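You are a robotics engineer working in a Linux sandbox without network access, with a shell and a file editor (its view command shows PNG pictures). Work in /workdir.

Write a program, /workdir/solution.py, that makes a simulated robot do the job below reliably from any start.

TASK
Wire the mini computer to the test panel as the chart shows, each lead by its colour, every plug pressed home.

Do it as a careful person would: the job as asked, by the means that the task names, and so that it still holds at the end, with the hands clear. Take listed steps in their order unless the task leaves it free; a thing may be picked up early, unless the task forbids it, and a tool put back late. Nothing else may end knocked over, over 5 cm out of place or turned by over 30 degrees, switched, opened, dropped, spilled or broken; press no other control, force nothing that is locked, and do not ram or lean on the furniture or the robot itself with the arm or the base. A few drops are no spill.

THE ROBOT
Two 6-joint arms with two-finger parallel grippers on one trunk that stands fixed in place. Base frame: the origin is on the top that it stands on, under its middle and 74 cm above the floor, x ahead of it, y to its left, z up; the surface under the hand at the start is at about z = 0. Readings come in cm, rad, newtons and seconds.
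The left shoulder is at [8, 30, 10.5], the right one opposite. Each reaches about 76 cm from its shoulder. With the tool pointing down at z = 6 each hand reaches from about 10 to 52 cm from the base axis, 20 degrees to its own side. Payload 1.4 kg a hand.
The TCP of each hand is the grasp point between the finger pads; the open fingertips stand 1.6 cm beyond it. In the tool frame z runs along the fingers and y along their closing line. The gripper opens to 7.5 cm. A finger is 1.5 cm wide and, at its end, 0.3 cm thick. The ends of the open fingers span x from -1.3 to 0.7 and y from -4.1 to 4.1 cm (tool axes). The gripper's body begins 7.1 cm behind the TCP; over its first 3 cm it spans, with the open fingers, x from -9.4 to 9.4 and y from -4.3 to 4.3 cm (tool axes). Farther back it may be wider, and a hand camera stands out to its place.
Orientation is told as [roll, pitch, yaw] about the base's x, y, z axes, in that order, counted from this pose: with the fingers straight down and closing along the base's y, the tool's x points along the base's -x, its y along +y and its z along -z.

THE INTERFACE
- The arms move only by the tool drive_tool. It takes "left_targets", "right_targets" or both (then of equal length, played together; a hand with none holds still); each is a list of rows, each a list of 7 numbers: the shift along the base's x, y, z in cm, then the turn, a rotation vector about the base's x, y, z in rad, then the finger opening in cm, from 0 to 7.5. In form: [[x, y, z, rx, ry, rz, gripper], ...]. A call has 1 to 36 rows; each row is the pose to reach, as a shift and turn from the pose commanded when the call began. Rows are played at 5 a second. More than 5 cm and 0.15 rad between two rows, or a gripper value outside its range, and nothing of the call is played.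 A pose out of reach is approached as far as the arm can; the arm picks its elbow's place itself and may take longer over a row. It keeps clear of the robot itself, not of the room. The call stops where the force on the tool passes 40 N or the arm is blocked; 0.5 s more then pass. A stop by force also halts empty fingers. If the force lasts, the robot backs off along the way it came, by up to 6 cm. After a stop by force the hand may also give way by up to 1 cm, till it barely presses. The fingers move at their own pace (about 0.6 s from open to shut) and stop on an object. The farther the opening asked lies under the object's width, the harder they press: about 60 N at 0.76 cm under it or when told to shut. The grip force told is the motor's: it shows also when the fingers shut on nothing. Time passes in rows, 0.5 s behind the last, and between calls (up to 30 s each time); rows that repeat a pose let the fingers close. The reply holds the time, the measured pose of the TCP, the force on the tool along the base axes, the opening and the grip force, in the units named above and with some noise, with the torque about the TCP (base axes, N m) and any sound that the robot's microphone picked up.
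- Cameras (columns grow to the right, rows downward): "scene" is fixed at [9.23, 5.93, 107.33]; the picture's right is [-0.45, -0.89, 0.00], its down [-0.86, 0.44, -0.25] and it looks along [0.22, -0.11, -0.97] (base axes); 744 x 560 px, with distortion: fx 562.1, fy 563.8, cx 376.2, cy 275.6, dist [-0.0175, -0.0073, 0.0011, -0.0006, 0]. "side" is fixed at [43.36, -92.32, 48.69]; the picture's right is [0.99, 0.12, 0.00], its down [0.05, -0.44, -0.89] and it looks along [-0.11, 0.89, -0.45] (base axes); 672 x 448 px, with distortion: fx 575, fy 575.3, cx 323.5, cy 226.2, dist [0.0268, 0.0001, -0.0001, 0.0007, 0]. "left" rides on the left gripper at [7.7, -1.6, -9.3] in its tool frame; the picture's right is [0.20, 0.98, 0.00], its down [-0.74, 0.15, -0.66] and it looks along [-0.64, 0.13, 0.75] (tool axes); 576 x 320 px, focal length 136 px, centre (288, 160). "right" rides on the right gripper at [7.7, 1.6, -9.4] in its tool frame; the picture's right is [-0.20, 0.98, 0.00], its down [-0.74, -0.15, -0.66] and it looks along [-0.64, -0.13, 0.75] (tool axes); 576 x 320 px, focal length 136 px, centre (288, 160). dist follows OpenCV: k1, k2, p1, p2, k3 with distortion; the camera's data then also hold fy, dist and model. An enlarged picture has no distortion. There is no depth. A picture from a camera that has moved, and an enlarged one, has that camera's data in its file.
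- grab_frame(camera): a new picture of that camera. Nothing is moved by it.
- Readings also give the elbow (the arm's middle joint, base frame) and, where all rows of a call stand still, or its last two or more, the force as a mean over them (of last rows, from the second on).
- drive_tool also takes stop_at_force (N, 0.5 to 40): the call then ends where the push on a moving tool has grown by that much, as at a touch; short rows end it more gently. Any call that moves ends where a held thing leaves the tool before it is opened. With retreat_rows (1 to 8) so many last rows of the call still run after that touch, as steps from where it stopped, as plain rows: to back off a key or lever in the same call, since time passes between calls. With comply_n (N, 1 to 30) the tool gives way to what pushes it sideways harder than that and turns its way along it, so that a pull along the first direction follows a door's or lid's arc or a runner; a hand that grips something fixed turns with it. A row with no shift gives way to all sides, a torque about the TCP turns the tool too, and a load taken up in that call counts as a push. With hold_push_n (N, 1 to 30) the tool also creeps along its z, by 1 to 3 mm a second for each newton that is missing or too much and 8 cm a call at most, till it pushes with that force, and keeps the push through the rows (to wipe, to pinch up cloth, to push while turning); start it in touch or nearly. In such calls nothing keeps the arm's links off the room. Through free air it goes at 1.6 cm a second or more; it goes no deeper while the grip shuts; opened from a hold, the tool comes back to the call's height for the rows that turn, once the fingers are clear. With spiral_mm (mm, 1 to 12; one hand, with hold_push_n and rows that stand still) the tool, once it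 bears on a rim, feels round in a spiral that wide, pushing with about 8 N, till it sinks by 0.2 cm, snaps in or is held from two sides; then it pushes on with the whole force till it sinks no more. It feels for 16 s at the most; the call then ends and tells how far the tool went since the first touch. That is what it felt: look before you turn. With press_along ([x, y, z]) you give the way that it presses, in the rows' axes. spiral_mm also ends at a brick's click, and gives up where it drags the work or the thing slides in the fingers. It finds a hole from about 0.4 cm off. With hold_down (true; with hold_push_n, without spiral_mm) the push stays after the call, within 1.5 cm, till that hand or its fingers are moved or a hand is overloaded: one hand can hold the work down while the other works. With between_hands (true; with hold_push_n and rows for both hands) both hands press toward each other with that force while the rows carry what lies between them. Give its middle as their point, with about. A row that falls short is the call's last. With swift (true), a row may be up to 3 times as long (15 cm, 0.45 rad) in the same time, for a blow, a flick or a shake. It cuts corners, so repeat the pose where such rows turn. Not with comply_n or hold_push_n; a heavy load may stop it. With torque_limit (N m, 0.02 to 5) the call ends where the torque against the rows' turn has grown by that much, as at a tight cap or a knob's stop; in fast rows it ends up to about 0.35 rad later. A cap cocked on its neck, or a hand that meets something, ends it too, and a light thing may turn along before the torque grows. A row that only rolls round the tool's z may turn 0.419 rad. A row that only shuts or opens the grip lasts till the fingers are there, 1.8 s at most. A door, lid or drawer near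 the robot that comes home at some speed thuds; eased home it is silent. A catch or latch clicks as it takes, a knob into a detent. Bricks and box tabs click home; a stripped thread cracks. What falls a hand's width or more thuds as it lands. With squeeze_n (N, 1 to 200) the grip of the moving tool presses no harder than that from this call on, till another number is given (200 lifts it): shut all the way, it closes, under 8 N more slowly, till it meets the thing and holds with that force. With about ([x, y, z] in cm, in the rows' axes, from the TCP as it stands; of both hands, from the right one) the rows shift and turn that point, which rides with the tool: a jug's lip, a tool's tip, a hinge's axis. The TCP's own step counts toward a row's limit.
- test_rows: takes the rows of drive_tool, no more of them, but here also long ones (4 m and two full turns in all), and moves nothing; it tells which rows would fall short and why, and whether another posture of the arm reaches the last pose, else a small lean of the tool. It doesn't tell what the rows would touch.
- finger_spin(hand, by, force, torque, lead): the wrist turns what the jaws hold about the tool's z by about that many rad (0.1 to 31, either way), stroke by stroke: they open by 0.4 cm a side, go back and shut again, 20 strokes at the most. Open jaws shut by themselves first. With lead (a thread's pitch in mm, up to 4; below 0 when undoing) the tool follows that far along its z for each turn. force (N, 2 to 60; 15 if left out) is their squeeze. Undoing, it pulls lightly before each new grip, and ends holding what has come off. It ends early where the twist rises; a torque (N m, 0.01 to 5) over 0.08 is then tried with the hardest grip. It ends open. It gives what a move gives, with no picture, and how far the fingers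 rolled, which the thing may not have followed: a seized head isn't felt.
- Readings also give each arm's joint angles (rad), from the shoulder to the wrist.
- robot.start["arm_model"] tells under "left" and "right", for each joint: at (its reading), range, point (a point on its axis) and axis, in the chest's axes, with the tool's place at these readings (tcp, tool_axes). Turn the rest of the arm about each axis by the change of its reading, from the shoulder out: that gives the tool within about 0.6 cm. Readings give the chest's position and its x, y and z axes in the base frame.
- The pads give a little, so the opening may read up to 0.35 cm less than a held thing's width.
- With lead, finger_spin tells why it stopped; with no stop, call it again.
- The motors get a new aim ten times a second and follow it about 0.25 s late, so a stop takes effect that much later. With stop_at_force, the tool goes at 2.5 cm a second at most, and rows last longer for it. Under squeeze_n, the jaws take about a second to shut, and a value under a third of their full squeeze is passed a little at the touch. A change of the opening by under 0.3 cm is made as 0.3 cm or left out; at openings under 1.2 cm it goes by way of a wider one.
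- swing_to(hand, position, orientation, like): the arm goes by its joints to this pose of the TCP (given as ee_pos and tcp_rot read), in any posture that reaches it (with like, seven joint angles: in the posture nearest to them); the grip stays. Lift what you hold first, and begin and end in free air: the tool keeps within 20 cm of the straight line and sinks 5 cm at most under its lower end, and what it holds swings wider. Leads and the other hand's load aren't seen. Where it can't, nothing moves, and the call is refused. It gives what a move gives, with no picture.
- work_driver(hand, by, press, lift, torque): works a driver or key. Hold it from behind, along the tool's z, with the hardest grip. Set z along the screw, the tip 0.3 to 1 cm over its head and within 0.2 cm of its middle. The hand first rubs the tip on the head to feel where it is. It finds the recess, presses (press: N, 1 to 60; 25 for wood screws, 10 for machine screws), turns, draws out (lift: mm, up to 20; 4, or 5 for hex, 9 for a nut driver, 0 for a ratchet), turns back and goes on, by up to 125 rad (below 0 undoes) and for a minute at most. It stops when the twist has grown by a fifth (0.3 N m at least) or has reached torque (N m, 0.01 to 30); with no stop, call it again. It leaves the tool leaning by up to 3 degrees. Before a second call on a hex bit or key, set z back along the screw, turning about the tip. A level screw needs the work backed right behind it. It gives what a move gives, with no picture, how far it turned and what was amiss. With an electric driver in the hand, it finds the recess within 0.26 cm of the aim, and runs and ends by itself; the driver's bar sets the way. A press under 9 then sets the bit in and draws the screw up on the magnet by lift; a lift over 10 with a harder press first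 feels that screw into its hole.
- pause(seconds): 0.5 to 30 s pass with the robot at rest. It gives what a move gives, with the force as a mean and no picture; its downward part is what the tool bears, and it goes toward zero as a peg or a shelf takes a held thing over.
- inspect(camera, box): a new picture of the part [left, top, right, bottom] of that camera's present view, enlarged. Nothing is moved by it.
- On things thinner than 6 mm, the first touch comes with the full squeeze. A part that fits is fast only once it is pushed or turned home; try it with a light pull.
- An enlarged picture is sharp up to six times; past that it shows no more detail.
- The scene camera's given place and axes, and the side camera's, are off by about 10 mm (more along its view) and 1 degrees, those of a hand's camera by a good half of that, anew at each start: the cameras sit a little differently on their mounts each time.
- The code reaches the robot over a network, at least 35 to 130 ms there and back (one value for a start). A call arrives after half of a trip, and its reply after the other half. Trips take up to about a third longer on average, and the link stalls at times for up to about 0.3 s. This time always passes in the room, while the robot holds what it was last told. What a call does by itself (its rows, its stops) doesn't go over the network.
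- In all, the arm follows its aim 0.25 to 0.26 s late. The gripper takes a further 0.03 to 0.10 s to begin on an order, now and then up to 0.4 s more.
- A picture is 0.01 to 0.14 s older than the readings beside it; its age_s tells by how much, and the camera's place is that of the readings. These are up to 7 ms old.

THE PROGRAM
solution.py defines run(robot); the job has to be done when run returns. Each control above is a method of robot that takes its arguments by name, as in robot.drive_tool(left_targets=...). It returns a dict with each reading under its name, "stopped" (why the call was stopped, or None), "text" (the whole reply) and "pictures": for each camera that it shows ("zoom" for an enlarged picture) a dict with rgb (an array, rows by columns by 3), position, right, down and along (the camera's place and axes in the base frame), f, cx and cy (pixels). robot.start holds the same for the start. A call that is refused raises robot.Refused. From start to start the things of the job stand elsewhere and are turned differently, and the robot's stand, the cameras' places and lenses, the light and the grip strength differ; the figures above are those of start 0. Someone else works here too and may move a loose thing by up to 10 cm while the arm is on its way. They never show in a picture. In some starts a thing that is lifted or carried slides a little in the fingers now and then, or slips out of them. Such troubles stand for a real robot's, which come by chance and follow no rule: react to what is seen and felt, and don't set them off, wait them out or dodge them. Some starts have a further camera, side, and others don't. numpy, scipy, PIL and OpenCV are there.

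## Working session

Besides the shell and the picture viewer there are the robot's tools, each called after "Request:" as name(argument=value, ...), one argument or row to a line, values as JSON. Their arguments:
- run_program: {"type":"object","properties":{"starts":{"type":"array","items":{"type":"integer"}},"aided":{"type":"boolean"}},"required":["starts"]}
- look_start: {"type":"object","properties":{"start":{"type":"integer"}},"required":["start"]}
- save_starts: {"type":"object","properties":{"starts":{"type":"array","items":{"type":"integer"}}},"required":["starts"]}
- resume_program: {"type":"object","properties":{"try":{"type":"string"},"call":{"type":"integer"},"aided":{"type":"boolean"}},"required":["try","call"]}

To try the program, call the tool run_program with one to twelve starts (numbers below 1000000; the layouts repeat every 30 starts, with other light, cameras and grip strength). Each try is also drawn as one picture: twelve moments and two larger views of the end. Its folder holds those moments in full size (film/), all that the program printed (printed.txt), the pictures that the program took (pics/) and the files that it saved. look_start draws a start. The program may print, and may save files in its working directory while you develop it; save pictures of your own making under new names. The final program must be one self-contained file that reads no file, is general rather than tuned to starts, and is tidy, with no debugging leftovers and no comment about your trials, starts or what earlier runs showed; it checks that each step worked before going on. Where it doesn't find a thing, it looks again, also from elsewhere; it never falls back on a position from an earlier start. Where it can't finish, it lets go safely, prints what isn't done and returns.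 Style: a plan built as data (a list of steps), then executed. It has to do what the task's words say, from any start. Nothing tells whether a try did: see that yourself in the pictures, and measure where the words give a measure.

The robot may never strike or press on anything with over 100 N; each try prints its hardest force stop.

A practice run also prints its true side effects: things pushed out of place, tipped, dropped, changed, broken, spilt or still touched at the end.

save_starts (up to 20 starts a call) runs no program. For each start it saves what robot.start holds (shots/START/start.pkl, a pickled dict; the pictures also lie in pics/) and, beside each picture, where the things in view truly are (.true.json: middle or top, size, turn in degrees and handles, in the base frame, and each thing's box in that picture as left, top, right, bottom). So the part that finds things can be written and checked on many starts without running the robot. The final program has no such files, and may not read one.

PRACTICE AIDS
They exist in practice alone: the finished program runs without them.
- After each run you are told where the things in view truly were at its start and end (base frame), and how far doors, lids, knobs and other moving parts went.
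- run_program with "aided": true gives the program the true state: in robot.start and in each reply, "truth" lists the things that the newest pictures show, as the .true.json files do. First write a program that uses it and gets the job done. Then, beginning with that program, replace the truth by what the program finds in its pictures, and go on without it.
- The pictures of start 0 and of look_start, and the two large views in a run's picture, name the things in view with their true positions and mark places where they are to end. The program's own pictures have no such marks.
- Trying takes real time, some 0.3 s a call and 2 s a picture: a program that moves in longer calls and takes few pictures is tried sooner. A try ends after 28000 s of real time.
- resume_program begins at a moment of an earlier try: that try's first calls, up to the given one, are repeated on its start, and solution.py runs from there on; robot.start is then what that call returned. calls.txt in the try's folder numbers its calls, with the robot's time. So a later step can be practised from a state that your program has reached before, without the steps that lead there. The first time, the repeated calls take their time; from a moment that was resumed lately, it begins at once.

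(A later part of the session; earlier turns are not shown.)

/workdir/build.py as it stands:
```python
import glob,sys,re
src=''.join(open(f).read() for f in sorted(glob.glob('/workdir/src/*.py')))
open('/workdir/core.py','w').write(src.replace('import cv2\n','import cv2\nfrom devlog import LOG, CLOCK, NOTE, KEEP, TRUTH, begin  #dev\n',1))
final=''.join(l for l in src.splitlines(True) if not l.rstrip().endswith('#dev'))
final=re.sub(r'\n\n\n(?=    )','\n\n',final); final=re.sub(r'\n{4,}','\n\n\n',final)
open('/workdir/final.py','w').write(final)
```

Request:
run_program(
  starts=[184,171,158,142,143,144,145,147,148,149,150,151],
)

```text
start 184: the program ran to its end; ended at 1066 s after 651 calls; force stops 1, the hardest at 40 N; side effects: none; picture: runs/054_start184/film.png
truly, at the start (base frame, cm): black test lead middle [17.8, -0.1, 0.3]; black lead plug middle [22.4, 31.9, 0.6], turned -9.0 degrees; black lead plug middle [11.9, -32.0, 0.6], turned 166.0 degrees; green test lead middle [30.3, 5.5, 0.3]; green lead plug middle [33.8, 37.2, 0.6], turned -3.0 degrees; green lead plug middle [26.7, -25.9, 0.6], turned 178.0 degrees; red test lead middle [13.4, -6.6, 0.2]; red lead plug middle [12.8, 25.8, 0.5], turned 1.0 degrees; red lead plug middle [14.3, -39.0, 0.5], turned -178.0 degrees; white test lead middle [30.2, -6.4, 0.2]; white lead plug middle [30.0, 25.4, 0.5], turned -10.0 degrees; white lead plug middle [29.7, -38.4, 0.5], turned -179.0 degrees; yellow test lead middle [18.2, -0.1, 0.3]; yellow lead plug middle [16.9, 31.7, 0.6], turned -5.0 degrees; yellow lead plug middle [19.4, -32.0, 0.6], turned -179.0 degrees; new mainboard middle [34.5, -56.5, 4.2], turned -90.0 degrees
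truly, at the end (base frame, cm): black test lead middle [21.4, 6.2, 1.8]; black lead plug middle [33.9, 28.0, 4.6], turned -90.0 degrees; black lead plug middle [33.9, -15.0, 4.6], turned -90.0 degrees; green test lead middle [22.1, 3.5, 1.8]; green lead plug middle [33.9, 24.0, 4.5], turned -90.0 degrees; green lead plug middle [33.9, -19.0, 4.6], turned -90.0 degrees; red test lead middle [22.2, -3.6, 2.0]; red lead plug middle [34.0, 19.9, 4.5], turned -89.0 degrees; red lead plug middle [34.0, -26.9, 4.6], turned -91.0 degrees; white test lead middle [22.0, -2.9, 1.5]; white lead plug middle [34.0, 16.0, 4.6], turned -90.0 degrees; white lead plug middle [34.0, -23.0, 4.6], turned -90.0 degrees; yellow test lead middle [21.1, -9.2, 1.5]; yellow lead plug middle [34.0, 12.0, 4.5], turned -90.0 degrees; yellow lead plug middle [34.0, -31.0, 4.6], turned -90.0 degrees; thumb nut middle [20.2, -47.3, 1.6], turned 180.0 degrees
The left hand was to plug the red lead into USB A, but: a plug came out of its socket
The left hand was to plug the red lead into USB A, but: another cord hangs over the plug
The left hand was to plug the red lead into USB A, but: another cord hangs over the plug
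All ten plugs are home.

start 171: the program ran to its end; ended at 767 s after 462 calls; force stops 1, the hardest at 40 N; side effects: none; picture: runs/054_start171/film.png
truly, at the start (base frame, cm): black test lead middle [18.4, -5.8, 0.3]; black lead plug middle [26.4, 25.4, 0.6], turned -12.0 degrees; black lead plug middle [13.0, -37.5, 0.6], turned 172.0 degrees; green test lead middle [33.9, -2.0, 0.3]; green lead plug middle [31.9, 29.8, 0.6], turned -1.0 degrees; green lead plug middle [33.4, -33.9, 0.6], turned -180.0 degrees; red test lead middle [20.4, -1.3, 0.4]; red lead plug middle [22.6, 30.7, 0.5], turned -4.0 degrees; red lead plug middle [17.8, -33.2, 0.5], turned 174.0 degrees; white test lead middle [31.1, -12.6, 0.3]; white lead plug middle [35.4, 19.2, 0.5], turned -8.0 degrees; white lead plug middle [28.0, -44.8, 0.5], turned 174.0 degrees; yellow test lead middle [20.6, -9.5, 0.4]; yellow lead plug middle [21.3, 22.6, 0.6], turned -1.0 degrees; yellow lead plug middle [19.7, -41.7, 0.6], turned 177.0 degrees; spacer middle [20.8, -52.3, 1.7], turned -90.0 degrees
truly, at the end (base frame, cm): black test lead middle [26.7, -0.7, 1.8]; black lead plug middle [38.9, 23.0, 4.5], turned -90.0 degrees; black lead plug middle [38.9, -20.0, 4.5], turned -89.0 degrees; green test lead middle [26.8, -2.9, 1.6]; green lead plug middle [38.9, 19.0, 4.5], turned -90.0 degrees; green lead plug middle [38.9, -24.0, 4.6], turned -90.0 degrees; red test lead middle [27.3, -7.8, 2.1]; red lead plug middle [39.0, 15.0, 4.5], turned -90.0 degrees; red lead plug middle [39.0, -32.0, 4.6], turned -91.0 degrees; white test lead middle [26.5, -10.2, 1.5]; white lead plug middle [39.0, 11.0, 4.5], turned -90.0 degrees; white lead plug middle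 [39.0, -28.0, 4.6], turned -90.0 degrees; yellow test lead middle [26.1, -13.7, 1.9]; yellow lead plug middle [39.0, 7.0, 4.5], turned -89.0 degrees; yellow lead plug middle [39.1, -36.0, 4.6], turned -91.0 degrees; thumb nut middle [25.2, -52.3, 1.6], turned 180.0 degrees
All ten plugs are home.

start 158: the program ran to its end; ended at 908 s after 542 calls; force stops 1, the hardest at 40 N; side effects: none; picture: runs/054_start158/film.png
truly, at the start (base frame, cm): black test lead middle [22.8, 6.6, 0.3]; black lead plug middle [22.8, 38.8, 0.6], turned -2.0 degrees; black lead plug middle [21.0, -25.5, 0.6], turned 168.0 degrees; green test lead middle [29.6, 1.0, 0.3]; green lead plug middle [28.0, 33.4, 0.6], turned 3.0 degrees; green lead plug middle [31.3, -31.3, 0.6], turned -177.0 degrees; red test lead middle [14.7, 10.2, 0.2]; red lead plug middle [16.8, 42.6, 0.5], turned -4.0 degrees; red lead plug middle [12.6, -22.2, 0.5], turned 176.0 degrees; white test lead middle [26.7, -6.2, 0.2]; white lead plug middle [25.4, 26.2, 0.5], turned 2.0 degrees; white lead plug middle [28.1, -38.6, 0.5], turned -178.0 degrees; yellow test lead middle [21.1, -7.3, 0.3]; yellow lead plug middle [19.0, 24.7, 0.6], turned 2.0 degrees; yellow lead plug middle [24.5, -39.3, 0.6], turned -176.0 degrees; new mainboard middle [34.5, -56.5, 4.2], turned -90.0 degrees
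truly, at the end (base frame, cm): black test lead middle [22.8, 7.3, 1.5]; black lead plug middle [33.9, 28.0, 4.6], turned -90.0 degrees; black lead plug middle [33.9, -15.0, 4.6], turned -90.0 degrees; green test lead middle [21.8, 2.4, 1.7]; green lead plug middle [33.9, 24.0, 4.6], turned -90.0 degrees; green lead plug middle [33.9, -19.0, 4.5], turned -90.0 degrees; red test lead middle [22.5, -3.2, 1.9]; red lead plug middle [34.0, 20.0, 4.6], turned -90.0 degrees; red lead plug middle [34.0, -26.9, 4.6], turned -91.0 degrees; white test lead middle [25.7, -3.2, 2.6]; white lead plug middle [34.0, 16.0, 4.6], turned -90.0 degrees; white lead plug middle [34.0, -23.0, 4.6], turned -89.0 degrees; yellow test lead middle [21.5, -9.1, 1.6]; yellow lead plug middle [34.1, 12.0, 4.6], turned -90.0 degrees; yellow lead plug middle [34.1, -31.0, 4.6], turned -90.0 degrees; thumb nut middle [20.2, -47.3, 1.6], turned 180.0 degrees
The right hand was to plug the black lead into SUPPLY, but: the fingers do not get down beside the lead
The right hand was to plug the black lead into SUPPLY, but: the fingers did not close on the lead alone
All ten plugs are home.

start 142: the program ran to its end; ended at 814 s after 477 calls; force stops 0; side effects: none; picture: runs/054_start142/film.png
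truly, at the start (base frame, cm): black test lead middle [35.3, -7.4, 0.3]; black lead plug middle [34.3, 24.9, 0.6], turned 2.0 degrees; black lead plug middle [36.5, -39.8, 0.6], turned -178.0 degrees; green test lead middle [32.8, 5.8, 0.3]; green lead plug middle [32.3, 38.1, 0.6], turned 1.0 degrees; green lead plug middle [33.3, -26.6, 0.6], turned -179.0 degrees; red test lead middle [14.7, 4.2, 0.2]; red lead plug middle [14.4, 36.7, 0.5], turned 0.0 degrees; red lead plug middle [14.9, -28.2, 0.5], turned -180.0 degrees; white test lead middle [28.5, -5.3, 0.2]; white lead plug middle [28.3, 27.1, 0.5], turned 0.0 degrees; white lead plug middle [28.8, -37.8, 0.5], turned -180.0 degrees; yellow test lead middle [22.2, -8.0, 0.3]; yellow lead plug middle [22.0, 24.5, 0.6], turned 0.0 degrees; yellow lead plug middle [22.5, -40.5, 0.6], turned -180.0 degrees; new mainboard middle [39.5, -56.5, 4.2], turned -90.0 degrees
truly, at the end (base frame, cm): black test lead middle [26.5, 5.5, 1.5]; black lead plug middle [38.9, 28.0, 4.5], turned -91.0 degrees; black lead plug middle [38.9, -15.0, 4.5], turned -90.0 degrees; green test lead middle [26.8, 2.8, 1.3]; green lead plug middle [38.9, 24.0, 4.5], turned -90.0 degrees; green lead plug middle [38.9, -19.0, 4.5], turned -90.0 degrees; red test lead middle [27.0, -3.9, 2.3]; red lead plug middle [39.0, -26.9, 4.6], turned -91.0 degrees; white test lead middle [26.0, -2.8, 1.6]; white lead plug middle [39.0, 16.0, 4.6], turned -90.0 degrees; white lead plug middle [39.0, -23.0, 4.6], turned -90.0 degrees; yellow test lead middle [26.0, -9.6, 1.7]; yellow lead plug middle [39.0, 12.0, 4.5], turned -90.0 degrees; yellow lead plug middle [39.0, -31.0, 4.6], turned -90.0 degrees; thumb nut middle [25.2, -47.3, 1.6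], turned 180.0 degrees; spacer middle [20.8, -47.3, 1.7], turned -90.0 degrees
All ten plugs are home.

start 143: the program ran to its end; ended at 715 s after 424 calls; force stops 0; side effects: none; picture: runs/054_start143/film.png
truly, at the start (base frame, cm): black test lead middle [26.3, 0.4, 0.3]; black lead plug middle [28.3, 32.4, 0.6], turned -5.0 degrees; black lead plug middle [24.2, -31.5, 0.6], turned -177.0 degrees; green test lead middle [36.4, 0.9, 0.3]; green lead plug middle [38.8, 32.9, 0.6], turned -8.0 degrees; green lead plug middle [33.9, -31.1, 0.6], turned 173.0 degrees; red test lead middle [18.5, 4.1, 0.2]; red lead plug middle [18.8, 36.5, 0.5], turned -1.0 degrees; red lead plug middle [18.1, -28.4, 0.5], turned 179.0 degrees; white test lead middle [38.6, -13.4, 0.2]; white lead plug middle [38.8, 18.9, 0.5], turned 2.0 degrees; white lead plug middle [35.8, -45.5, 0.5], turned 171.0 degrees; yellow test lead middle [25.3, -10.4, 0.3]; yellow lead plug middle [22.7, 21.5, 0.6], turned -1.0 degrees; yellow lead plug middle [28.5, -42.3, 0.6], turned -175.0 degrees; thumb nut middle [25.2, -52.3, 1.6], turned 180.0 degrees
truly, at the end (base frame, cm): black test lead middle [27.0, 0.6, 1.6]; black lead plug middle [38.9, 23.0, 4.6], turned -90.0 degrees; black lead plug middle [38.9, -20.0, 4.6], turned -90.0 degrees; green test lead middle [26.7, -1.5, 1.7]; green lead plug middle [38.9, 19.0, 4.6], turned -90.0 degrees; green lead plug middle [38.9, -24.0, 4.6], turned -90.0 degrees; red test lead middle [27.1, -8.3, 2.0]; red lead plug middle [39.0, 15.0, 4.5], turned -90.0 degrees; red lead plug middle [39.0, -32.0, 4.6], turned -90.0 degrees; white test lead middle [26.6, -5.2, 1.8]; white lead plug middle [39.0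, 11.0, 4.6], turned -89.0 degrees; white lead plug middle [39.0, -27.9, 4.6], turned -92.0 degrees; yellow test lead middle [27.6, -12.2, 1.8]; yellow lead plug middle [39.1, 7.0, 4.6], turned -90.0 degrees; yellow lead plug middle [39.0, -36.0, 4.6], turned -91.0 degrees; thumb nut middle [25.2, -52.3, 1.6], turned 180.0 degrees
The left hand was to plug the white lead into USB B, but: the fingers did not close on the lead alone
All ten plugs are home.

start 144: the program ran to its end; ended at 703 s after 425 calls; force stops 0; side effects: none; picture: runs/054_start144/film.png
truly, at the start (base frame, cm): black test lead middle [21.3, -0.3, 0.3]; black lead plug middle [26.4, 31.2, 0.6], turned -1.0 degrees; black lead plug middle [16.2, -31.7, 0.6], turned -179.0 degrees; green test lead middle [34.7, -8.5, 0.3]; green lead plug middle [35.2, 23.8, 0.6], turned -1.0 degrees; green lead plug middle [34.4, -40.9, 0.6], turned 179.0 degrees; red test lead middle [17.8, -11.4, 0.3]; red lead plug middle [17.0, 20.6, 0.5], turned 3.0 degrees; red lead plug middle [17.9, -43.5, 0.5], turned 172.0 degrees; white test lead middle [29.7, -9.4, 0.2]; white lead plug middle [28.8, 23.1, 0.5], turned 2.0 degrees; white lead plug middle [30.7, -41.8, 0.5], turned -178.0 degrees; yellow test lead middle [22.3, -8.5, 0.3]; yellow lead plug middle [22.8, 23.8, 0.6], turned -1.0 degrees; yellow lead plug middle [21.9, -40.8, 0.6], turned 179.0 degrees; thumb nut middle [25.2, -52.3, 1.6], turned 180.0 degrees
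truly, at the end (base frame, cm): black test lead middle [26.1, 0.7, 1.6]; black lead plug middle [38.9, 23.0, 4.5], turned -90.0 degrees; black lead plug middle [38.9, -20.0, 4.6], turned -90.0 degrees; green test lead middle [26.2, -2.4, 1.5]; green lead plug middle [38.9, 19.0, 4.5], turned -90.0 degrees; green lead plug middle [38.9, -24.0, 4.5], turned -90.0 degrees; red test lead middle [27.1, -8.6, 2.2]; red lead plug middle [39.0, 15.0, 4.5], turned -90.0 degrees; red lead plug middle [39.0, -32.0, 4.6], turned -91.0 degrees; white test lead middle [25.5, -8.3, 1.5]; white lead plug middle [39.0, 11.0, 4.6], turned -90.0 degrees; white lead plug middle [39.0, -28.0, 4.6], turned -90.0 degrees; yellow test lead middle [26.3, -13.6, 1.8]; yellow lead plug middle [39.0, 7.0, 4.5], turned -90.0 degrees; yellow lead plug middle [39.0, -36.0, 4.6], turned -91.0 degrees; thumb nut middle [25.2, -52.3, 1.6], turned 180.0 degrees
All ten plugs are home.

start 145: the program ran to its end; ended at 724 s after 422 calls; force stops 1, the hardest at 40 N; side effects: none; picture: runs/054_start145/film.png
truly, at the start (base frame, cm): black test lead middle [38.9, 3.4, 0.3]; black lead plug middle [39.2, 35.7, 0.6], turned 2.0 degrees; black lead plug middle [38.4, -29.0, 0.6], turned 179.0 degrees; green test lead middle [33.6, 1.7, 0.3]; green lead plug middle [33.7, 34.1, 0.6], turned -1.0 degrees; green lead plug middle [33.5, -30.5, 0.6], turned 171.0 degrees; red test lead middle [12.4, -11.2, 0.2]; red lead plug middle [14.1, 21.2, 0.5], turned -3.0 degrees; red lead plug middle [10.7, -43.6, 0.5], turned 177.0 degrees; white test lead middle [33.9, -9.3, 0.2]; white lead plug middle [37.8, 22.7, 0.5], turned -7.0 degrees; white lead plug middle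 [29.0, -41.2, 0.5], turned 174.0 degrees; yellow test lead middle [23.3, -6.6, 0.3]; yellow lead plug middle [21.5, 25.8, 0.6], turned 3.0 degrees; yellow lead plug middle [25.2, -39.1, 0.6], turned -177.0 degrees; thumb nut middle [25.2, -52.3, 1.6], turned 180.0 degrees
truly, at the end (base frame, cm): black test lead middle [26.8, 2.0, 1.5]; black lead plug middle [38.9, 23.0, 4.5], turned -90.0 degrees; black lead plug middle [38.9, -20.0, 4.6], turned -90.0 degrees; green test lead middle [27.0, -0.9, 1.5]; green lead plug middle [38.9, 19.0, 4.5], turned -90.0 degrees; green lead plug middle [38.9, -23.9, 4.5], turned -91.0 degrees; red test lead middle [27.3, -8.7, 1.9]; red lead plug middle [39.0, 15.0, 4.6], turned -90.0 degrees; red lead plug middle [39.0, -32.0, 4.6], turned -91.0 degrees; white test lead middle [26.8, -6.8, 1.6]; white lead plug middle [39.0, 11.0, 4.5], turned -90.0 degrees; white lead plug middle [39.0, -28.0, 4.6], turned -90.0 degrees; yellow test lead middle [26.2, -14.2, 1.6]; yellow lead plug middle [39.0, 7.0, 4.5], turned -90.0 degrees; yellow lead plug middle [39.0, -36.0, 4.6], turned -90.0 degrees; thumb nut middle [25.2, -52.3, 1.6], turned 180.0 degrees
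All ten plugs are home.

start 147: the program ran to its end; ended at 807 s after 469 calls; force stops 1, the hardest at 40 N; side effects: none; picture: runs/054_start147/film.png
truly, at the start (base frame, cm): black test lead middle [26.3, 0.2, 0.3]; black lead plug middle [28.3, 32.4, 0.6], turned -3.0 degrees; black lead plug middle [24.4, -32.1, 0.6], turned 177.0 degrees; green test lead middle [38.0, 2.9, 0.3]; green lead plug middle [39.8, 34.9, 0.6], turned -4.0 degrees; green lead plug middle [35.5, -28.9, 0.8], turned 176.0 degrees; red test lead middle [17.5, -9.4, 0.2]; red lead plug middle [16.7, 23.0, 0.5], turned 1.0 degrees; red lead plug middle [18.2, -41.9, 0.5], turned -179.0 degrees; white test lead middle [35.1, -12.9, 0.2]; white lead plug middle [36.0, 19.4, 0.5], turned -1.0 degrees; white lead plug middle [34.8, -45.4, 0.5], turned 179.0 degrees; yellow test lead middle [23.4, -11.3, 0.3]; yellow lead plug middle [22.9, 21.2, 0.6], turned 1.0 degrees; yellow lead plug middle [23.9, -43.8, 0.6], turned -179.0 degrees; spacer middle [20.8, -52.3, 1.7], turned -90.0 degrees
truly, at the end (base frame, cm): black test lead middle [26.9, -0.6, 1.7]; black lead plug middle [38.9, 23.0, 4.5], turned -90.0 degrees; black lead plug middle [38.9, -20.0, 4.5], turned -89.0 degrees; green test lead middle [26.4, -1.9, 1.7]; green lead plug middle [38.9, 19.0, 4.5], turned -90.0 degrees; green lead plug middle [38.9, -23.9, 4.5], turned -91.0 degrees; red test lead middle [26.9, -8.5, 1.9]; red lead plug middle [39.0, 14.9, 4.5], turned -89.0 degrees; red lead plug middle [39.0, -32.0, 4.6], turned -91.0 degrees; white test lead middle [26.2, -10.4, 1.6]; white lead plug middle [39.0, 11.0, 4.6], turned -89.0 degrees; white lead plug middle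 [39.0, -28.0, 4.6], turned -89.0 degrees; yellow test lead middle [26.7, -13.4, 1.7]; yellow lead plug middle [39.1, 7.0, 4.6], turned -90.0 degrees; yellow lead plug middle [39.1, -36.0, 4.6], turned -90.0 degrees; thumb nut middle [25.2, -52.3, 1.6], turned 180.0 degrees
The right hand was to plug the black lead into SUPPLY, but: another cord hangs over the plug
All ten plugs are home.

start 148: the program ran to its end; ended at 866 s after 526 calls; force stops 0; side effects: none; picture: runs/054_start148/film.png
truly, at the start (base frame, cm): black test lead middle [23.3, -1.1, 0.3]; black lead plug middle [20.8, 31.2, 0.6], turned 4.0 degrees; black lead plug middle [25.9, -33.4, 0.6], turned -175.0 degrees; green test lead middle [37.2, -2.1, 0.3]; green lead plug middle [36.8, 30.3, 0.6], turned -2.0 degrees; green lead plug middle [37.3, -34.4, 0.6], turned -180.0 degrees; red test lead middle [16.4, -10.3, 0.2]; red lead plug middle [16.3, 22.1, 0.5], turned 0.0 degrees; red lead plug middle [16.5, -42.8, 0.5], turned -180.0 degrees; white test lead middle [32.5, -12.3, 0.3]; white lead plug middle [38.0, 19.2, 0.5], turned -19.0 degrees; white lead plug middle [26.4, -43.8, 0.5], turned 172.0 degrees; yellow test lead middle [26.5, -13.1, 0.3]; yellow lead plug middle [23.1, 19.2, 0.6], turned 5.0 degrees; yellow lead plug middle [30.9, -45.3, 0.6], turned -172.0 degrees; spacer middle [20.8, -52.3, 1.7], turned -90.0 degrees
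truly, at the end (base frame, cm): black test lead middle [26.9, -0.1, 1.9]; black lead plug middle [38.9, 23.0, 4.6], turned 20.0 degrees; black lead plug middle [38.9, -20.0, 4.5], turned -90.0 degrees; green test lead middle [26.8, -3.2, 1.5]; green lead plug middle [38.9, 19.0, 4.5], turned -90.0 degrees; green lead plug middle [38.9, -24.0, 4.5], turned -90.0 degrees; red test lead middle [27.2, -8.7, 2.3]; red lead plug middle [39.0, 15.0, 4.5], turned -90.0 degrees; red lead plug middle [39.0, -32.0, 4.6], turned -91.0 degrees; white test lead middle [25.9, -9.7, 1.6]; white lead plug middle [39.0, 11.0, 4.6], turned -90.0 degrees; white lead plug middle [39.0, -28.0, 4.6], turned -89.0 degrees; yellow test lead middle [26.7, -14.5, 1.6]; yellow lead plug middle [39.1, 7.0, 4.6], turned -90.0 degrees; yellow lead plug middle [39.0, -36.0, 4.6], turned -90.0 degrees; thumb nut middle [25.2, -52.3, 1.6], turned 180.0 degrees
The left hand was to plug the yellow lead into LAN, but: the lead is out of reach there
The left hand was to plug the black lead into POWER, but: the fingers do not get down beside the lead
The left hand was to plug the black lead into POWER, but: the fingers do not get down beside the lead
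All ten plugs are home.

start 149: the program ran to its end; ended at 1181 s after 700 calls; force stops 0; side effects: none; picture: runs/054_start149/film.png
truly, at the start (base frame, cm): black test lead middle [39.0, 6.1, 0.3]; black lead plug middle [40.5, 38.3, 0.6], turned -1.0 degrees; black lead plug middle [38.2, -26.2, 0.6], turned 179.0 degrees; green test lead middle [39.9, -2.7, 0.3]; green lead plug middle [41.7, 29.6, 0.8], turned -4.0 degrees; green lead plug middle [38.4, -35.0, 0.6], turned 178.0 degrees; red test lead middle [12.4, -6.7, 0.2]; red lead plug middle [13.0, 25.8, 0.5], turned -1.0 degrees; red lead plug middle [11.9, -39.1, 0.5], turned 179.0 degrees; white test lead middle [34.1, -9.7, 0.2]; white lead plug middle [37.3, 22.6, 0.5], turned -6.0 degrees; white lead plug middle [30.9, -42.0, 0.5], turned 174.0 degrees; yellow test lead middle [26.6, -0.8, 0.3]; yellow lead plug middle [29.9, 31.5, 0.6], turned -6.0 degrees; yellow lead plug middle [23.5, -33.2, 0.6], turned 174.0 degrees; thumb nut middle [25.2, -52.3, 1.6], turned 180.0 degrees
truly, at the end (base frame, cm): black test lead middle [27.7, -0.9, 2.6]; black lead plug middle [38.9, 23.0, 4.5], turned -90.0 degrees; black lead plug middle [38.8, -19.9, 4.6], turned -94.0 degrees; green test lead middle [26.8, -1.1, 1.6]; green lead plug middle [38.9, 19.0, 4.5], turned -90.0 degrees; green lead plug middle [38.9, -24.0, 4.6], turned -90.0 degrees; red test lead middle [27.2, -8.6, 2.1]; red lead plug middle [39.0, 15.0, 4.5], turned -90.0 degrees; red lead plug middle [39.0, -32.0, 4.6], turned -91.0 degrees; white test lead middle [27.0, -6.9, 1.5]; white lead plug middle [39.0, 11.0, 4.6], turned -90.0 degrees; white lead plug middle [39.0, -28.0, 4.6],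 turned -90.0 degrees; yellow test lead middle [26.9, -13.6, 1.5]; yellow lead plug middle [39.0, 7.0, 4.6], turned -90.0 degrees; yellow lead plug middle [39.0, -36.0, 4.6], turned -90.0 degrees; thumb nut middle [25.2, -52.3, 1.6], turned 180.0 degrees
The right hand was to make room at the green plug, but: the lead is out of reach there
The right hand was to make room at the green plug, but: the lead is out of reach there
The right hand was to make room at the green plug, but: the fingers did not close on the lead alone
The right hand was to plug the green lead into SCREEN, but: the lead is out of reach there
The left hand was to make room at the black plug, but: another cord lies along it
All ten plugs are home.

start 150: the program ran to its end; ended at 1020 s after 615 calls; force stops 0; side effects: none; picture: runs/054_start150/film.png
truly, at the start (base frame, cm): black test lead middle [31.4, -11.6, 0.3]; black lead plug middle [27.5, 20.1, 0.6], turned 0.0 degrees; black lead plug middle [35.6, -43.4, 0.6], turned -173.0 degrees; green test lead middle [29.7, -3.6, 0.3]; green lead plug middle [33.8, 28.4, 0.6], turned -5.0 degrees; green lead plug middle [26.5, -35.6, 0.6], turned 174.0 degrees; red test lead middle [16.7, -7.5, 0.2]; red lead plug middle [14.5, 24.8, 0.5], turned 4.0 degrees; red lead plug middle [19.0, -39.9, 0.5], turned -176.0 degrees; white test lead middle [33.6, -1.3, 0.3]; white lead plug middle [29.3, 30.7, 0.5], turned 3.0 degrees; white lead plug middle [37.9, -33.3, 0.5], turned -172.0 degrees; yellow test lead middle [22.2, -9.9, 0.3]; yellow lead plug middle [21.7, 22.6, 0.6], turned 1.0 degrees; yellow lead plug middle [22.7, -42.4, 0.6], turned -179.0 degrees; spacer middle [20.8, -52.3, 1.7], turned -90.0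 degrees
truly, at the end (base frame, cm): black test lead middle [31.2, 2.6, 2.3]; black lead plug middle [38.9, 23.0, 4.5], turned -90.0 degrees; black lead plug middle [38.9, -20.0, 4.5], turned -90.0 degrees; green test lead middle [26.9, -1.1, 1.3]; green lead plug middle [38.9, 19.0, 4.5], turned -90.0 degrees; green lead plug middle [38.9, -24.0, 4.6], turned -91.0 degrees; red test lead middle [27.3, -9.3, 2.1]; red lead plug middle [39.0, 14.9, 4.6], turned -88.0 degrees; red lead plug middle [39.0, -32.0, 4.6], turned -91.0 degrees; white test lead middle [26.8, -5.7, 1.6]; white lead plug middle [39.0, 11.0, 4.6], turned -90.0 degrees; white lead plug middle [39.0, -28.0, 4.6], turned -90.0 degrees; yellow test lead middle [26.1, -14.0, 1.6]; yellow lead plug middle [39.0, 7.0, 4.5], turned -89.0 degrees; yellow lead plug middle [39.1, -36.0, 4.6], turned -90.0 degrees; thumb nut middle [25.2, -52.3, 1.6], turned 180.0 degrees
The left hand was to plug the black lead into POWER, but: another cord hangs over the plug
The left hand was to plug the black lead into POWER, but: another cord hangs over the plug
The left hand was to plug the black lead into POWER, but: the fingers did not close on the lead alone
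The left hand was to plug the black lead into POWER, but: the lead is not where it was
The left hand was to plug the black lead into POWER, but: the fingers did not close on the lead alone
The left hand was to plug the black lead into POWER, but: the fingers did not close on the lead alone
All ten plugs are home.

start 151: the program ran to its end; ended at 879 s after 543 calls; force stops 2, the hardest at 40 N; side effects: none; picture: runs/054_start151/film.png
truly, at the start (base frame, cm): black test lead middle [30.9, 3.7, 0.3]; black lead plug middle [36.8, 35.3, 0.6], turned -7.0 degrees; black lead plug middle [25.9, -27.8, 0.6], turned 173.0 degrees; green test lead middle [30.7, -1.8, 0.3]; green lead plug middle [32.3, 29.7, 0.6], turned 9.0 degrees; green lead plug middle [31.7, -32.8, 0.6], turned -168.0 degrees; red test lead middle [14.3, -4.8, 0.2]; red lead plug middle [16.7, 27.6, 0.5], turned -4.0 degrees; red lead plug middle [11.9, -37.2, 0.5], turned 176.0 degrees; white test lead middle [30.9, -9.3, 0.3]; white lead plug middle [29.7, 21.8, 0.5], turned -20.0 degrees; white lead plug middle [36.7, -40.9, 0.5], turned -176.0 degrees; yellow test lead middle [21.3, -2.6, 0.3]; yellow lead plug middle [22.2, 29.9, 0.6], turned -2.0 degrees; yellow lead plug middle [20.4, -35.1, 0.6], turned 178.0 degrees; thumb nut middle [25.2, -52.3, 1.6], turned 180.0 degrees
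truly, at the end (base frame, cm): black test lead middle [27.6, 0.1, 1.7]; black lead plug middle [38.9, 23.0, 4.6], turned -90.0 degrees; black lead plug middle [38.9, -20.0, 4.5], turned -89.0 degrees; green test lead middle [27.4, -1.4, 1.6]; green lead plug middle [38.9, 19.0, 4.5], turned -90.0 degrees; green lead plug middle [38.9, -24.0, 4.5], turned -90.0 degrees; red test lead middle [27.3, -9.1, 2.0]; red lead plug middle [39.0, 15.0, 4.6], turned -90.0 degrees; red lead plug middle [39.0, -32.0, 4.6], turned -90.0 degrees; white test lead middle [27.6, -7.2, 1.4]; white lead plug middle [39.0, 11.0, 4.6], turned -90.0 degrees; white lead plug middle [39.0, -28.0, 4.6], turned -90.0 degrees; yellow test lead middle [26.3, -14.0, 1.6]; yellow lead plug middle [39.1, 7.0, 4.6], turned -90.0 degrees; yellow lead plug middle [39.1, -36.0, 4.6], turned -90.0 degrees; thumb nut middle [25.2, -52.3, 1.6], turned 180.0 degrees
The right hand was to plug the white lead into KEYS, but: the lead is out of reach there
All ten plugs are home.
```

```bash
cd /workdir && python3 build.py && wc -l final.py && sed -n 1,420p final.py
```

```text
1716 final.py
"""Wires the mini computer to the test panel, guided by the two hand cameras.

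Lengths are in cm and angles in rad; a pose is a 4 x 4 matrix. The arms' readings are too rough for a
socket, so a plug, its socket and the fingers are always measured against each other in one camera.
"""
import collections
import contextlib
import functools
import itertools

import cv2
import numpy as np
from scipy.spatial.transform import Rotation


# ---------------------------------------------------------------- geometry

def turn(vector):
    return Rotation.from_rotvec(vector).as_matrix()


def frame(place=(0, 0, 0), axes=None):
    pose = np.eye(4)
    pose[:3, 3] = place
    if axes is not None:
        pose[:3, :3] = axes
    return pose


def inverse(pose):
    return frame(-pose[:3, :3].T @ pose[:3, 3], pose[:3, :3].T)


def apply(pose, points):
    return np.asarray(points) @ pose[:3, :3].T + pose[:3, 3]


def twist(six):
    return frame(six[:3], turn(six[3:6]))


def untwist(pose):
    return np.r_[pose[:3, 3], Rotation.from_matrix(pose[:3, :3]).as_rotvec()]


def difference(goal, pose):
    """Shift and turn, in the outer axes, that take pose to goal."""
    return np.r_[goal[:3, 3] - pose[:3, 3], Rotation.from_matrix(goal[:3, :3] @ pose[:3, :3].T).as_rotvec()]


def unit(vectors):
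    return vectors / np.maximum(np.linalg.norm(vectors, axis=-1, keepdims=True), 1e-9)


def squared_up(columns):
    u, _, v = np.linalg.svd(np.array(columns, float).T)
    return u @ v


def level(place, yaw):
    return frame(place, turn([0, 0, yaw]))


def rolled(pose, angle):
    return pose @ frame(axes=turn([angle, 0, 0]))


def heading(pose):
    return np.arctan2(pose[1, 0], pose[0, 0])


def tool_axes(roll, pitch, yaw):
    return Rotation.from_euler('xyz', [roll, pitch, yaw]).as_matrix() @ np.diag([-1., 1, -1])


def tool_angles(axes):
    return Rotation.from_matrix(axes @ np.diag([-1., 1, -1])).as_euler('xyz')


def camera_pose(picture):
    return frame(picture['position'], squared_up([picture['right'], picture['down'], picture['along']]))


def solve(residual, prior, rounds=6):
    """Robust least squares round zero; prior holds each unknown's expected size."""
    prior = np.asarray(prior, float)
    x = np.zeros(len(prior))
    for i in range(rounds):
        r = residual(x)
        slope = np.stack([(residual(x + step) - r) / 1e-4 for step in np.eye(len(x)) * 1e-4], 1)
        weight = 1 / (1 + (r / (6 if i < 2 else 2)) ** 2)
        normal = slope.T @ (slope * weight[:, None]) + np.diag(prior ** -2)
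        x = x - np.linalg.solve(normal, slope.T @ (weight * r) + x / prior ** 2)
    return x, residual(x), np.linalg.inv(normal)


def peak(before, top, after):
    """Where a parabola through three neighbours has its top, from the middle one."""
    return np.clip(.5 * (before - after) / (before - 2 * top + after - 1e-9), -1, 1)


# ---------------------------------------------------------------- pictures and silhouettes

class View:
    """A picture, its camera's pose and the pixels that the fingers hide."""

    def __init__(self, rgb, focal, centre, pose, mat=None):
        self.rgb = np.asarray(rgb, np.float32)
        self.focal, self.centre, self.pose, self.mat = focal, np.asarray(centre, float), pose, mat
        self.height, self.width = self.rgb.shape[:2]
        self.hidden = np.zeros((self.height, self.width), np.float32)
        self.matrix = np.array([[focal, 0, centre[0]], [0, focal, centre[1]], [0, 0, 1]])

    def project(self, points):
        return self.focal * points[..., :2] / np.maximum(points[..., 2:], .1) + self.centre

    def clear(self, pixels):
        within = ((pixels > 3) & (pixels < [self.width - 4, self.height - 4])).all(1)
        return within & (sample(self.hidden, pixels[None])[0] < .5)

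    def read(self, image, points):
        """The values that an image like this view has at these points of the base frame."""
        pixels = self.project(apply(inverse(self.pose), points))
        return sample(image, pixels.reshape(-1, pixels.shape[-2], 2)).reshape(pixels.shape[:-1])

    def shades(self):
        """The logarithms of red, green and blue against the mat's, with the light's tint here taken out."""
        red, green, blue = np.log((cv2.GaussianBlur(self.rgb, (0, 0), .8) + 3) / self.mat).astype(np.float32).transpose(2, 0, 1)
        tints = (red - blue)[::3, ::3][self.hidden[::3, ::3] < .5]
        tint = np.clip(np.percentile(np.r_[tints, 0], 30), -.1, .15) / 2
        return red - tint, green, blue + tint

    def bare(self):
        """Which pixels show the mat."""
        red, green, blue = self.shades
        return np.float32((red - blue < .25) & (green - (red + blue) / 2 < .25) & (blue > -.8))

    def warp(self, homography, size):
        flags = cv2.INTER_LINEAR | cv2.WARP_INVERSE_MAP
        return (cv2.warpPerspective(self.rgb, homography, size, flags=flags, borderMode=cv2.BORDER_REPLICATE),
                cv2.warpPerspective(self.hidden, homography, size, flags=flags, borderValue=1))

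    def overhead(self, low, high, z, cell):
        """The same sight as a camera at this place would have that looks straight down on x, y = low..high."""
        place = self.pose[:3, 3]
        axes = np.diag([1., -1, -1])
        size = np.ceil((np.array(high) - low) / cell).astype(int)
        top = View(np.zeros((size[1], size[0], 3)), (place[2] - z) / cell,
                   [(place[0] - low[0]) / cell, (high[1] - place[1]) / cell], frame(place, axes), self.mat)
        homography = self.matrix @ self.pose[:3, :3].T @ axes @ np.linalg.inv(top.matrix)
        top.rgb, top.hidden = self.warp(homography, tuple(size))
        columns, rows = np.meshgrid(np.arange(size[0]), np.arange(size[1]))
        top.hidden[homography[2, 0] * columns + homography[2, 1] * rows + homography[2, 2] <= 0] = 1
        return top

    def hide(self, parts, margin):
        mask = np.zeros((self.height, self.width), np.uint8)
        for points in parts:
            cv2.fillConvexPoly(mask, np.round(hull(self, points)[1]).astype(np.int32), 1)
        self.hidden = np.maximum(self.hidden, cv2.dilate(mask, np.ones((2 * margin + 1,) * 2, np.uint8)))


def sample(image, pixels):
    pixels = np.asarray(pixels, np.float32)
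    return cv2.remap(image, pixels[..., 0], pixels[..., 1], cv2.INTER_LINEAR, borderMode=cv2.BORDER_REPLICATE)


def hull(view, points):
    pixels = view.project(points)
    corners = cv2.convexHull(pixels.astype(np.float32), returnPoints=False, clockwise=False)[:, 0]
    return corners, pixels[corners]


def inside(polygon, pixels, margin):
    along = unit(np.roll(polygon, -1, 0) - polygon)
    offset = pixels[:, None] - polygon[None]
    return (offset[..., 0] * along[:, 1] - offset[..., 1] * along[:, 0]).max(1) < margin


def outline(view, parts, pose, step, covers=None):
    """Visible points along the silhouette of convex parts: part, point on it, pixel, outward normal."""
    hulls = [hull(view, apply(pose, points)) for points in parts]
    found = []
    for i, (corners, polygon) in enumerate(hulls):
        edges = np.roll(polygon, -1, 0) - polygon
        lengths = np.linalg.norm(edges, axis=1)
        run = np.r_[0, np.cumsum(lengths)]
        stations = np.arange(min(step, run[-1]) / 2, min(run[-1], 6000), step)
        edge = np.searchsorted(run, stations, side='right') - 1
        share = (stations - run[edge]) / lengths[edge]
        pixels = polygon[edge] + edges[edge] * share[:, None]
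        normals = unit(edges[edge]) @ np.array([[0, -1], [1, 0]])
        first, second = corners[edge], np.roll(corners, -1)[edge]
        depth = apply(pose, parts[i])[:, 2]
        share = (share * depth[first] / (share * depth[first] + (1 - share) * depth[second]))[:, None]
        points = parts[i][first] * (1 - share) + parts[i][second] * share
        seen = view.clear(pixels)
        for j, (_, other) in enumerate(hulls):
            if j != i and (covers is None or j in covers[i]):
                seen &= ~inside(other, pixels + normals * 2.1, .9)
        found.append((np.full(seen.sum(), i), points[seen], pixels[seen], normals[seen]))
    return [np.concatenate(column) for column in zip(*found)]


def find_edges(view, like, pixels, normals, reach):
    """Moves each pixel along its normal to the edge where the likeness falls off; tells which found one."""
    if not len(pixels):
        return pixels, np.zeros(0, bool)
    steps = np.arange(-reach - 4, reach + 4.1, .5)
    beside = np.array([-1.5, 0, 1.5])[:, None] * (normals[:, ::-1] * [1, -1])[:, None, None]
    grid = (pixels[:, None, None] + steps[:, None, None] * normals[:, None, None] + beside).reshape(len(pixels), -1, 2)
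    colour = sample(view.rgb, grid).reshape(len(pixels), -1, 3, 3).mean(2)
    colour /= 2 * np.sqrt(colour.mean((1, 2), keepdims=True) + 3)
    own = sample(like, grid).reshape(len(pixels), -1, 3).mean(2)
    slope = np.linalg.norm(colour[:, 10:-6] + colour[:, 9:-7] - colour[:, 6:-10] - colour[:, 7:-9], axis=2)
    fall = (own[:, :-16] + own[:, 2:-14] + own[:, 4:-12] - own[:, 16:] - own[:, 14:-2] - own[:, 12:-4]) / 3
    steps, i = steps[8:-8], np.arange(len(pixels))
    rough = (np.sqrt(slope) * np.clip(fall, 0, None) * np.exp(-.5 * (steps / reach) ** 2)).argmax(1)
    j = (slope * (np.abs(np.arange(len(steps)) - rough[:, None]) <= 3)).argmax(1)
    found = (j > 0) & (j < len(steps) - 1) & (fall[i, j] > .2) & (slope[i, j] > .5)
    j = np.clip(j, 1, len(steps) - 2)
    offset = steps[j] + .5 * peak(slope[i, j - 1], slope[i, j], slope[i, j + 1])
    return pixels + normals * offset[:, None], found


def contrast(like, pixels, normals, span):
    if not len(pixels):
        return np.zeros(0)
    return (sample(like, (pixels - normals * span)[None]) - sample(like, (pixels + normals * span)[None]))[0]


# ---------------------------------------------------------------- the fingers

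# Sections through a finger in tool axes: z, front x, back x, inner y, outer y.
FINGER = [(1.6, -.61, .6, -.01, .29), (-1.06, -2.94, .59, .07, .77), (-3.7, -5.29, .61, .26, 1.86),
          (-5.3, -8., .65, .25, 2.5)]
PALM = np.array([[x, y, z] for x in (-9.4, 1.) for y in (-6.5, 6.5) for z in (-5.2, -9.)])
HEEL = np.array([.6, 0, 1.6])


def finger_parts(gap):
    parts = []
    for side in (1, -1):
        sections = [np.array([[front, inner, z], [back, inner, z], [back, outer, z], [front, (inner + outer) / 2, z]])
                    for z, front, back, inner, outer in FINGER]
        sections = [(points + [0, gap / 2, 0]) * [1, side, 1] for points in sections]
        parts += [np.r_[lower, upper] for lower, upper in zip(sections, sections[1:])]
    return parts


def mat_colour(view):
    pixels = cv2.GaussianBlur(view.rgb, (0, 0), .8)[::4, ::4].reshape(-1, 3) + 3
    blueness = (pixels[:, 2] - pixels[:, 0]) / pixels.sum(1)
    return np.median(pixels[blueness > np.percentile(blueness, 70)], 0)


def fit_fingers(shots, tool):
    """The tool's pose in its camera, from (view, finger gap) pairs over the mat, and the share of edges that agree."""
    likes = [np.clip(1.4 - 1.4 * cv2.GaussianBlur(view.rgb, (0, 0), .8)[..., 2] / view.mat[2], 0, 1)
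             for view, _ in shots]

    def edges(pose, step):
        for (view, gap), like in zip(shots, likes):
            _, points, pixels, normals = outline(view, finger_parts(gap), pose, step)
            low = points[:, 2] > -3.6
            yield view, like, points[low], pixels[low], normals[low]

    rough = list(edges(tool, 12))
    offsets = [(x, y, z) for x in np.arange(-1.8, 1.9, .2) for y in np.arange(-1.8, 1.9, .2) for z in (-1.2, -.6, 0, .6, 1.2)]
    x = np.zeros(6)
    x[:3] = max(offsets, key=lambda offset: sum(
        contrast(like, view.project(apply(tool, points) + offset), normals, view.focal / 80).mean()
        for view, like, points, _, normals in rough))
    for reach in (16, 10, 6, 4, 3, 2, 2):
        sights, total = [], 0
        for view, like, points, pixels, normals in edges(twist(x) @ tool, 6):
            seen, found = find_edges(view, like, pixels, normals, max(2, reach * view.focal / 800))
            sights.append((view, points[found], seen[found], normals[found]))
            total += len(found)
        x, misfit, _ = solve(lambda x: np.concatenate([
            ((view.project(apply(twist(x) @ tool, points)) - seen) * normals).sum(1)
            for view, points, seen, normals in sights]), [.6, .6, .6, .004, .004, .004])
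    return twist(x) @ tool, (np.abs(misfit) < 1).sum() / max(total, 1)


# ---------------------------------------------------------------- the plugs

BODY_LENGTH, BOOT_LENGTH, CORD = 3.1, 1.1, .54
MIDDLE = np.array([-BODY_LENGTH / 2, 0, 0])


def disc(x, radius):
    angles = np.arange(32) * np.pi / 16
    return np.c_[np.full(32, x), radius * np.cos(angles), radius * np.sin(angles)]


class Plug:
    """A plug's shape. Its frame lies in the front of the body, x towards the tip and z up."""

    def __init__(self, colour, width, height, tip):
        self.colour, self.width, self.height, self.tip_length = colour, width, height, tip[0]
        self.glossy = colour == 'black'         # its sides mirror the mat, so its outline tells little of its distance
        self.underside = frame([-1.95, 0, -height / 2])     # the spot under it where it is pinched
        self.on_side = Plug(colour, height, width, (tip[0], tip[2], tip[1])) if width > height else None
        signs = np.array([[i, j, k] for i in (-1, 1) for j in (-1, 1) for k in (-1, 1)], float)
        corner = unit(np.array([c for c in np.ndindex(5, 5, 5) if max(c) == 4 and sum(c) % 2 == 0], float))
        rounded = np.array([BODY_LENGTH, width, height]) / 2 + min(.25, .18 * width) * (corner - 1)
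        body = (rounded * signs[:, None]).reshape(-1, 3)
        metal = np.r_[disc(0, tip[1] / 2), disc(tip[0], tip[1] / 2)] if width == height else (signs + [1, 0, 0]) * tip / 2
        rear = -BODY_LENGTH - BOOT_LENGTH
        self.parts = [body - [BODY_LENGTH / 2, 0, 0], metal, np.r_[disc(-BODY_LENGTH, .42), disc(rear, CORD / 2)],
                      np.r_[disc(rear, CORD / 2), disc(rear - 1.5, CORD / 2)]]

    def likeness(self, view):
        """How much each pixel looks like this lead."""
        red, green, blue = view.shades
        grey = np.clip(np.minimum.reduce([(red - blue - .06) / .26, (1 - red + blue) / .25,
                                          (.25 - green + (red + blue) / 2) / .15]), 0, 1)
        if self.colour == 'white':
            pale = grey * np.clip((red + .75) / .3, 0, 1)
            wide = np.clip((cv2.blur(pale, (int(.45 * view.focal),) * 2) - .3) / .25, 0, 1)
            own = pale * np.maximum((red - .15 * wide) / .45, .75 * (1 - wide))
        else:
            own = {'black': np.minimum(grey, (-blue - .35) / .4),
                   'red': (red - green - .3) / .8,
                   'green': np.minimum((green - (red + blue) / 2 - .1) / .5, (green - red + .25) / .35),
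                   'yellow': np.minimum(((red + green) / 2 - blue - .6) / .8, (1 - red + green) / .3)}[self.colour]
        return np.clip(own, 0, 1)

    def outline(self, view, pose, step):
        behind = inverse(pose)[0, 3] < 0
        columns = outline(view, self.parts, pose, step, [[2, 3] if behind else [1, 2], [0], [0, 3], []])
        return [column[columns[0] < 3] for column in columns]

    def fit(self, view, guess, prior, reaches):
        """The plug's pose in the camera, from its edges, and the share of the body's outline that agrees."""
        red, _, blue = view.shades
        own, off_mat = self.likeness(view), np.clip((red - blue) / .35, 0, 1)
        if self.glossy:
            own = (own + np.clip((-blue - .3) / .7, 0, 1)) / 2
        middle = frame(MIDDLE)
        pose, share = guess, 0.
        for reach in reaches:
            part, points, pixels, normals = self.outline(view, pose, 3)
            seen, found = pixels.copy(), np.zeros(len(pixels), bool)
            for like, chosen in ((own, part != 1), (off_mat, part == 1)):
                seen[chosen], found[chosen] = find_edges(view, like, pixels[chosen], normals[chosen], reach)
            if found.sum() < 10:
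                return guess, 0.

            def moved(x):
                return guess @ middle @ twist(x) @ inverse(middle)

            x, misfit, _ = solve(lambda x: ((view.project(apply(moved(x), points[found])) - seen[found])
                                            * normals[found]).sum(1) / .7, prior)
            pose = moved(x)
            share = ((np.abs(misfit) < 1.2) & (part[found] != 1)).sum() / max((part != 1).sum(), 1)
        return pose, share

    def match(self, top, own, place, yaws, heights, reach=2.2):
        """The best match in an overhead view, of a plug lying near this place: score and pose."""
        cell = (top.pose[2, 3] - self.height / 2) / top.focal
        half = int(6.5 / cell)
        spot = np.round(top.project(apply(inverse(top.pose), [*place, self.height / 2]))).astype(int)
        blank = View(np.zeros((2 * half + 1, 2 * half + 1, 3)), top.focal, top.centre - spot + half, top.pose)
        slack = int(reach / cell)
        size = (2 * (half + slack) + 1,) * 2
        signed = np.pad((2 * own - 1) * (top.hidden < .5), 1).astype(np.float32)
        window = cv2.getRectSubPix(signed, size, tuple(spot + 1.))
        best = (-1., None)
        for z in heights:
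            scale = (top.pose[2, 3] - z) / (top.pose[2, 3] - self.height / 2)
            centre = top.pose[:3, 3] + scale * (np.array([*place, self.height / 2]) - top.pose[:3, 3])
            for yaw in yaws:
                pose = level(centre, yaw) @ frame(-MIDDLE)
                masks = np.zeros((4, *blank.hidden.shape), np.uint8)
                for mask, points in zip(masks, self.parts):
                    corners = hull(blank, apply(inverse(top.pose) @ pose, points))[1]
                    corners -= .5 * unit(corners - corners.mean(0))
                    cv2.fillConvexPoly(mask, np.round(corners * 8).astype(np.int32), 1, shift=3)
                solid = masks[0] | masks[2]
                away = cv2.distanceTransform(1 - solid, cv2.DIST_L2, 3) * cell
                free = cv2.distanceTransform(1 - (masks[1] | masks[3]), cv2.DIST_L2, 3) * cell
                rim = (away > 0) & (away < .5) & (free > .15)
                tail = masks[3] > solid
                kernel = .45 * solid / solid.sum() + .05 * tail / max(tail.sum(), 1) - .5 * rim / rim.sum()
                _, score, _, at = cv2.minMaxLoc(cv2.matchTemplate(window, kernel.astype(np.float32), cv2.TM_CCORR))
                if score > best[0]:
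                    shift = (np.array(at) - slack) * [1, -1] * cell * scale
                    best = score, frame([*shift, 0]) @ pose
        return best

    def either_way(self, examine):
        """How sure the better finding is, of the plug lying flat or on its side, its pose as if it lay flat, and which it is."""
        sure, pose = examine(self)
        if sure < .75 and self.on_side:
            other, turned = examine(self.on_side)
            if .9 * other > sure:
                return .9 * other, turned @ frame([0, 0, (self.height - self.width) / 2]), True
        return sure, pose, False

    def search(self, view, top, side):
        """Plugs of this colour in a view and its overhead picture: how sure each is, and its pose.

        A plug is about as wide at both ends; its cord tells its rear, which is mostly towards the middle of the bench.
        """
        cell = (top.pose[2, 3] - self.height / 2) / top.focal
        own = self.likeness(top) * (top.hidden < .5)
        blobs = cv2.GaussianBlur(own, (0, 0), .45 / cell) - cv2.GaussianBlur(own, (0, 0), 1.6 / cell)
        mat, ring = np.maximum(top.bare(), .3 * top.hidden), disc(0, 3.2)[:, ::-1]

        def weigh(shape, yaw):
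            score, pose = shape.match(top, own, place, yaw + np.array([-.12, 0, .12]), [shape.height / 2])
            share = shape.fit(view, inverse(view.pose) @ pose, [1, 1, 1, .03, .03, .1], (4, 3, 2))[1]
            cord = np.interp(len(self.trace(top, pose)), [2, 4, 16], [.8, .9, 1])
            return score * min(1, share / .85) * cord * (.9 if np.sin(yaw) * side < -.5 else 1), pose

        def examine(shape):
            score, pose = shape.match(top, own, place, np.arange(24) * np.pi / 12, [shape.height / 2])
```

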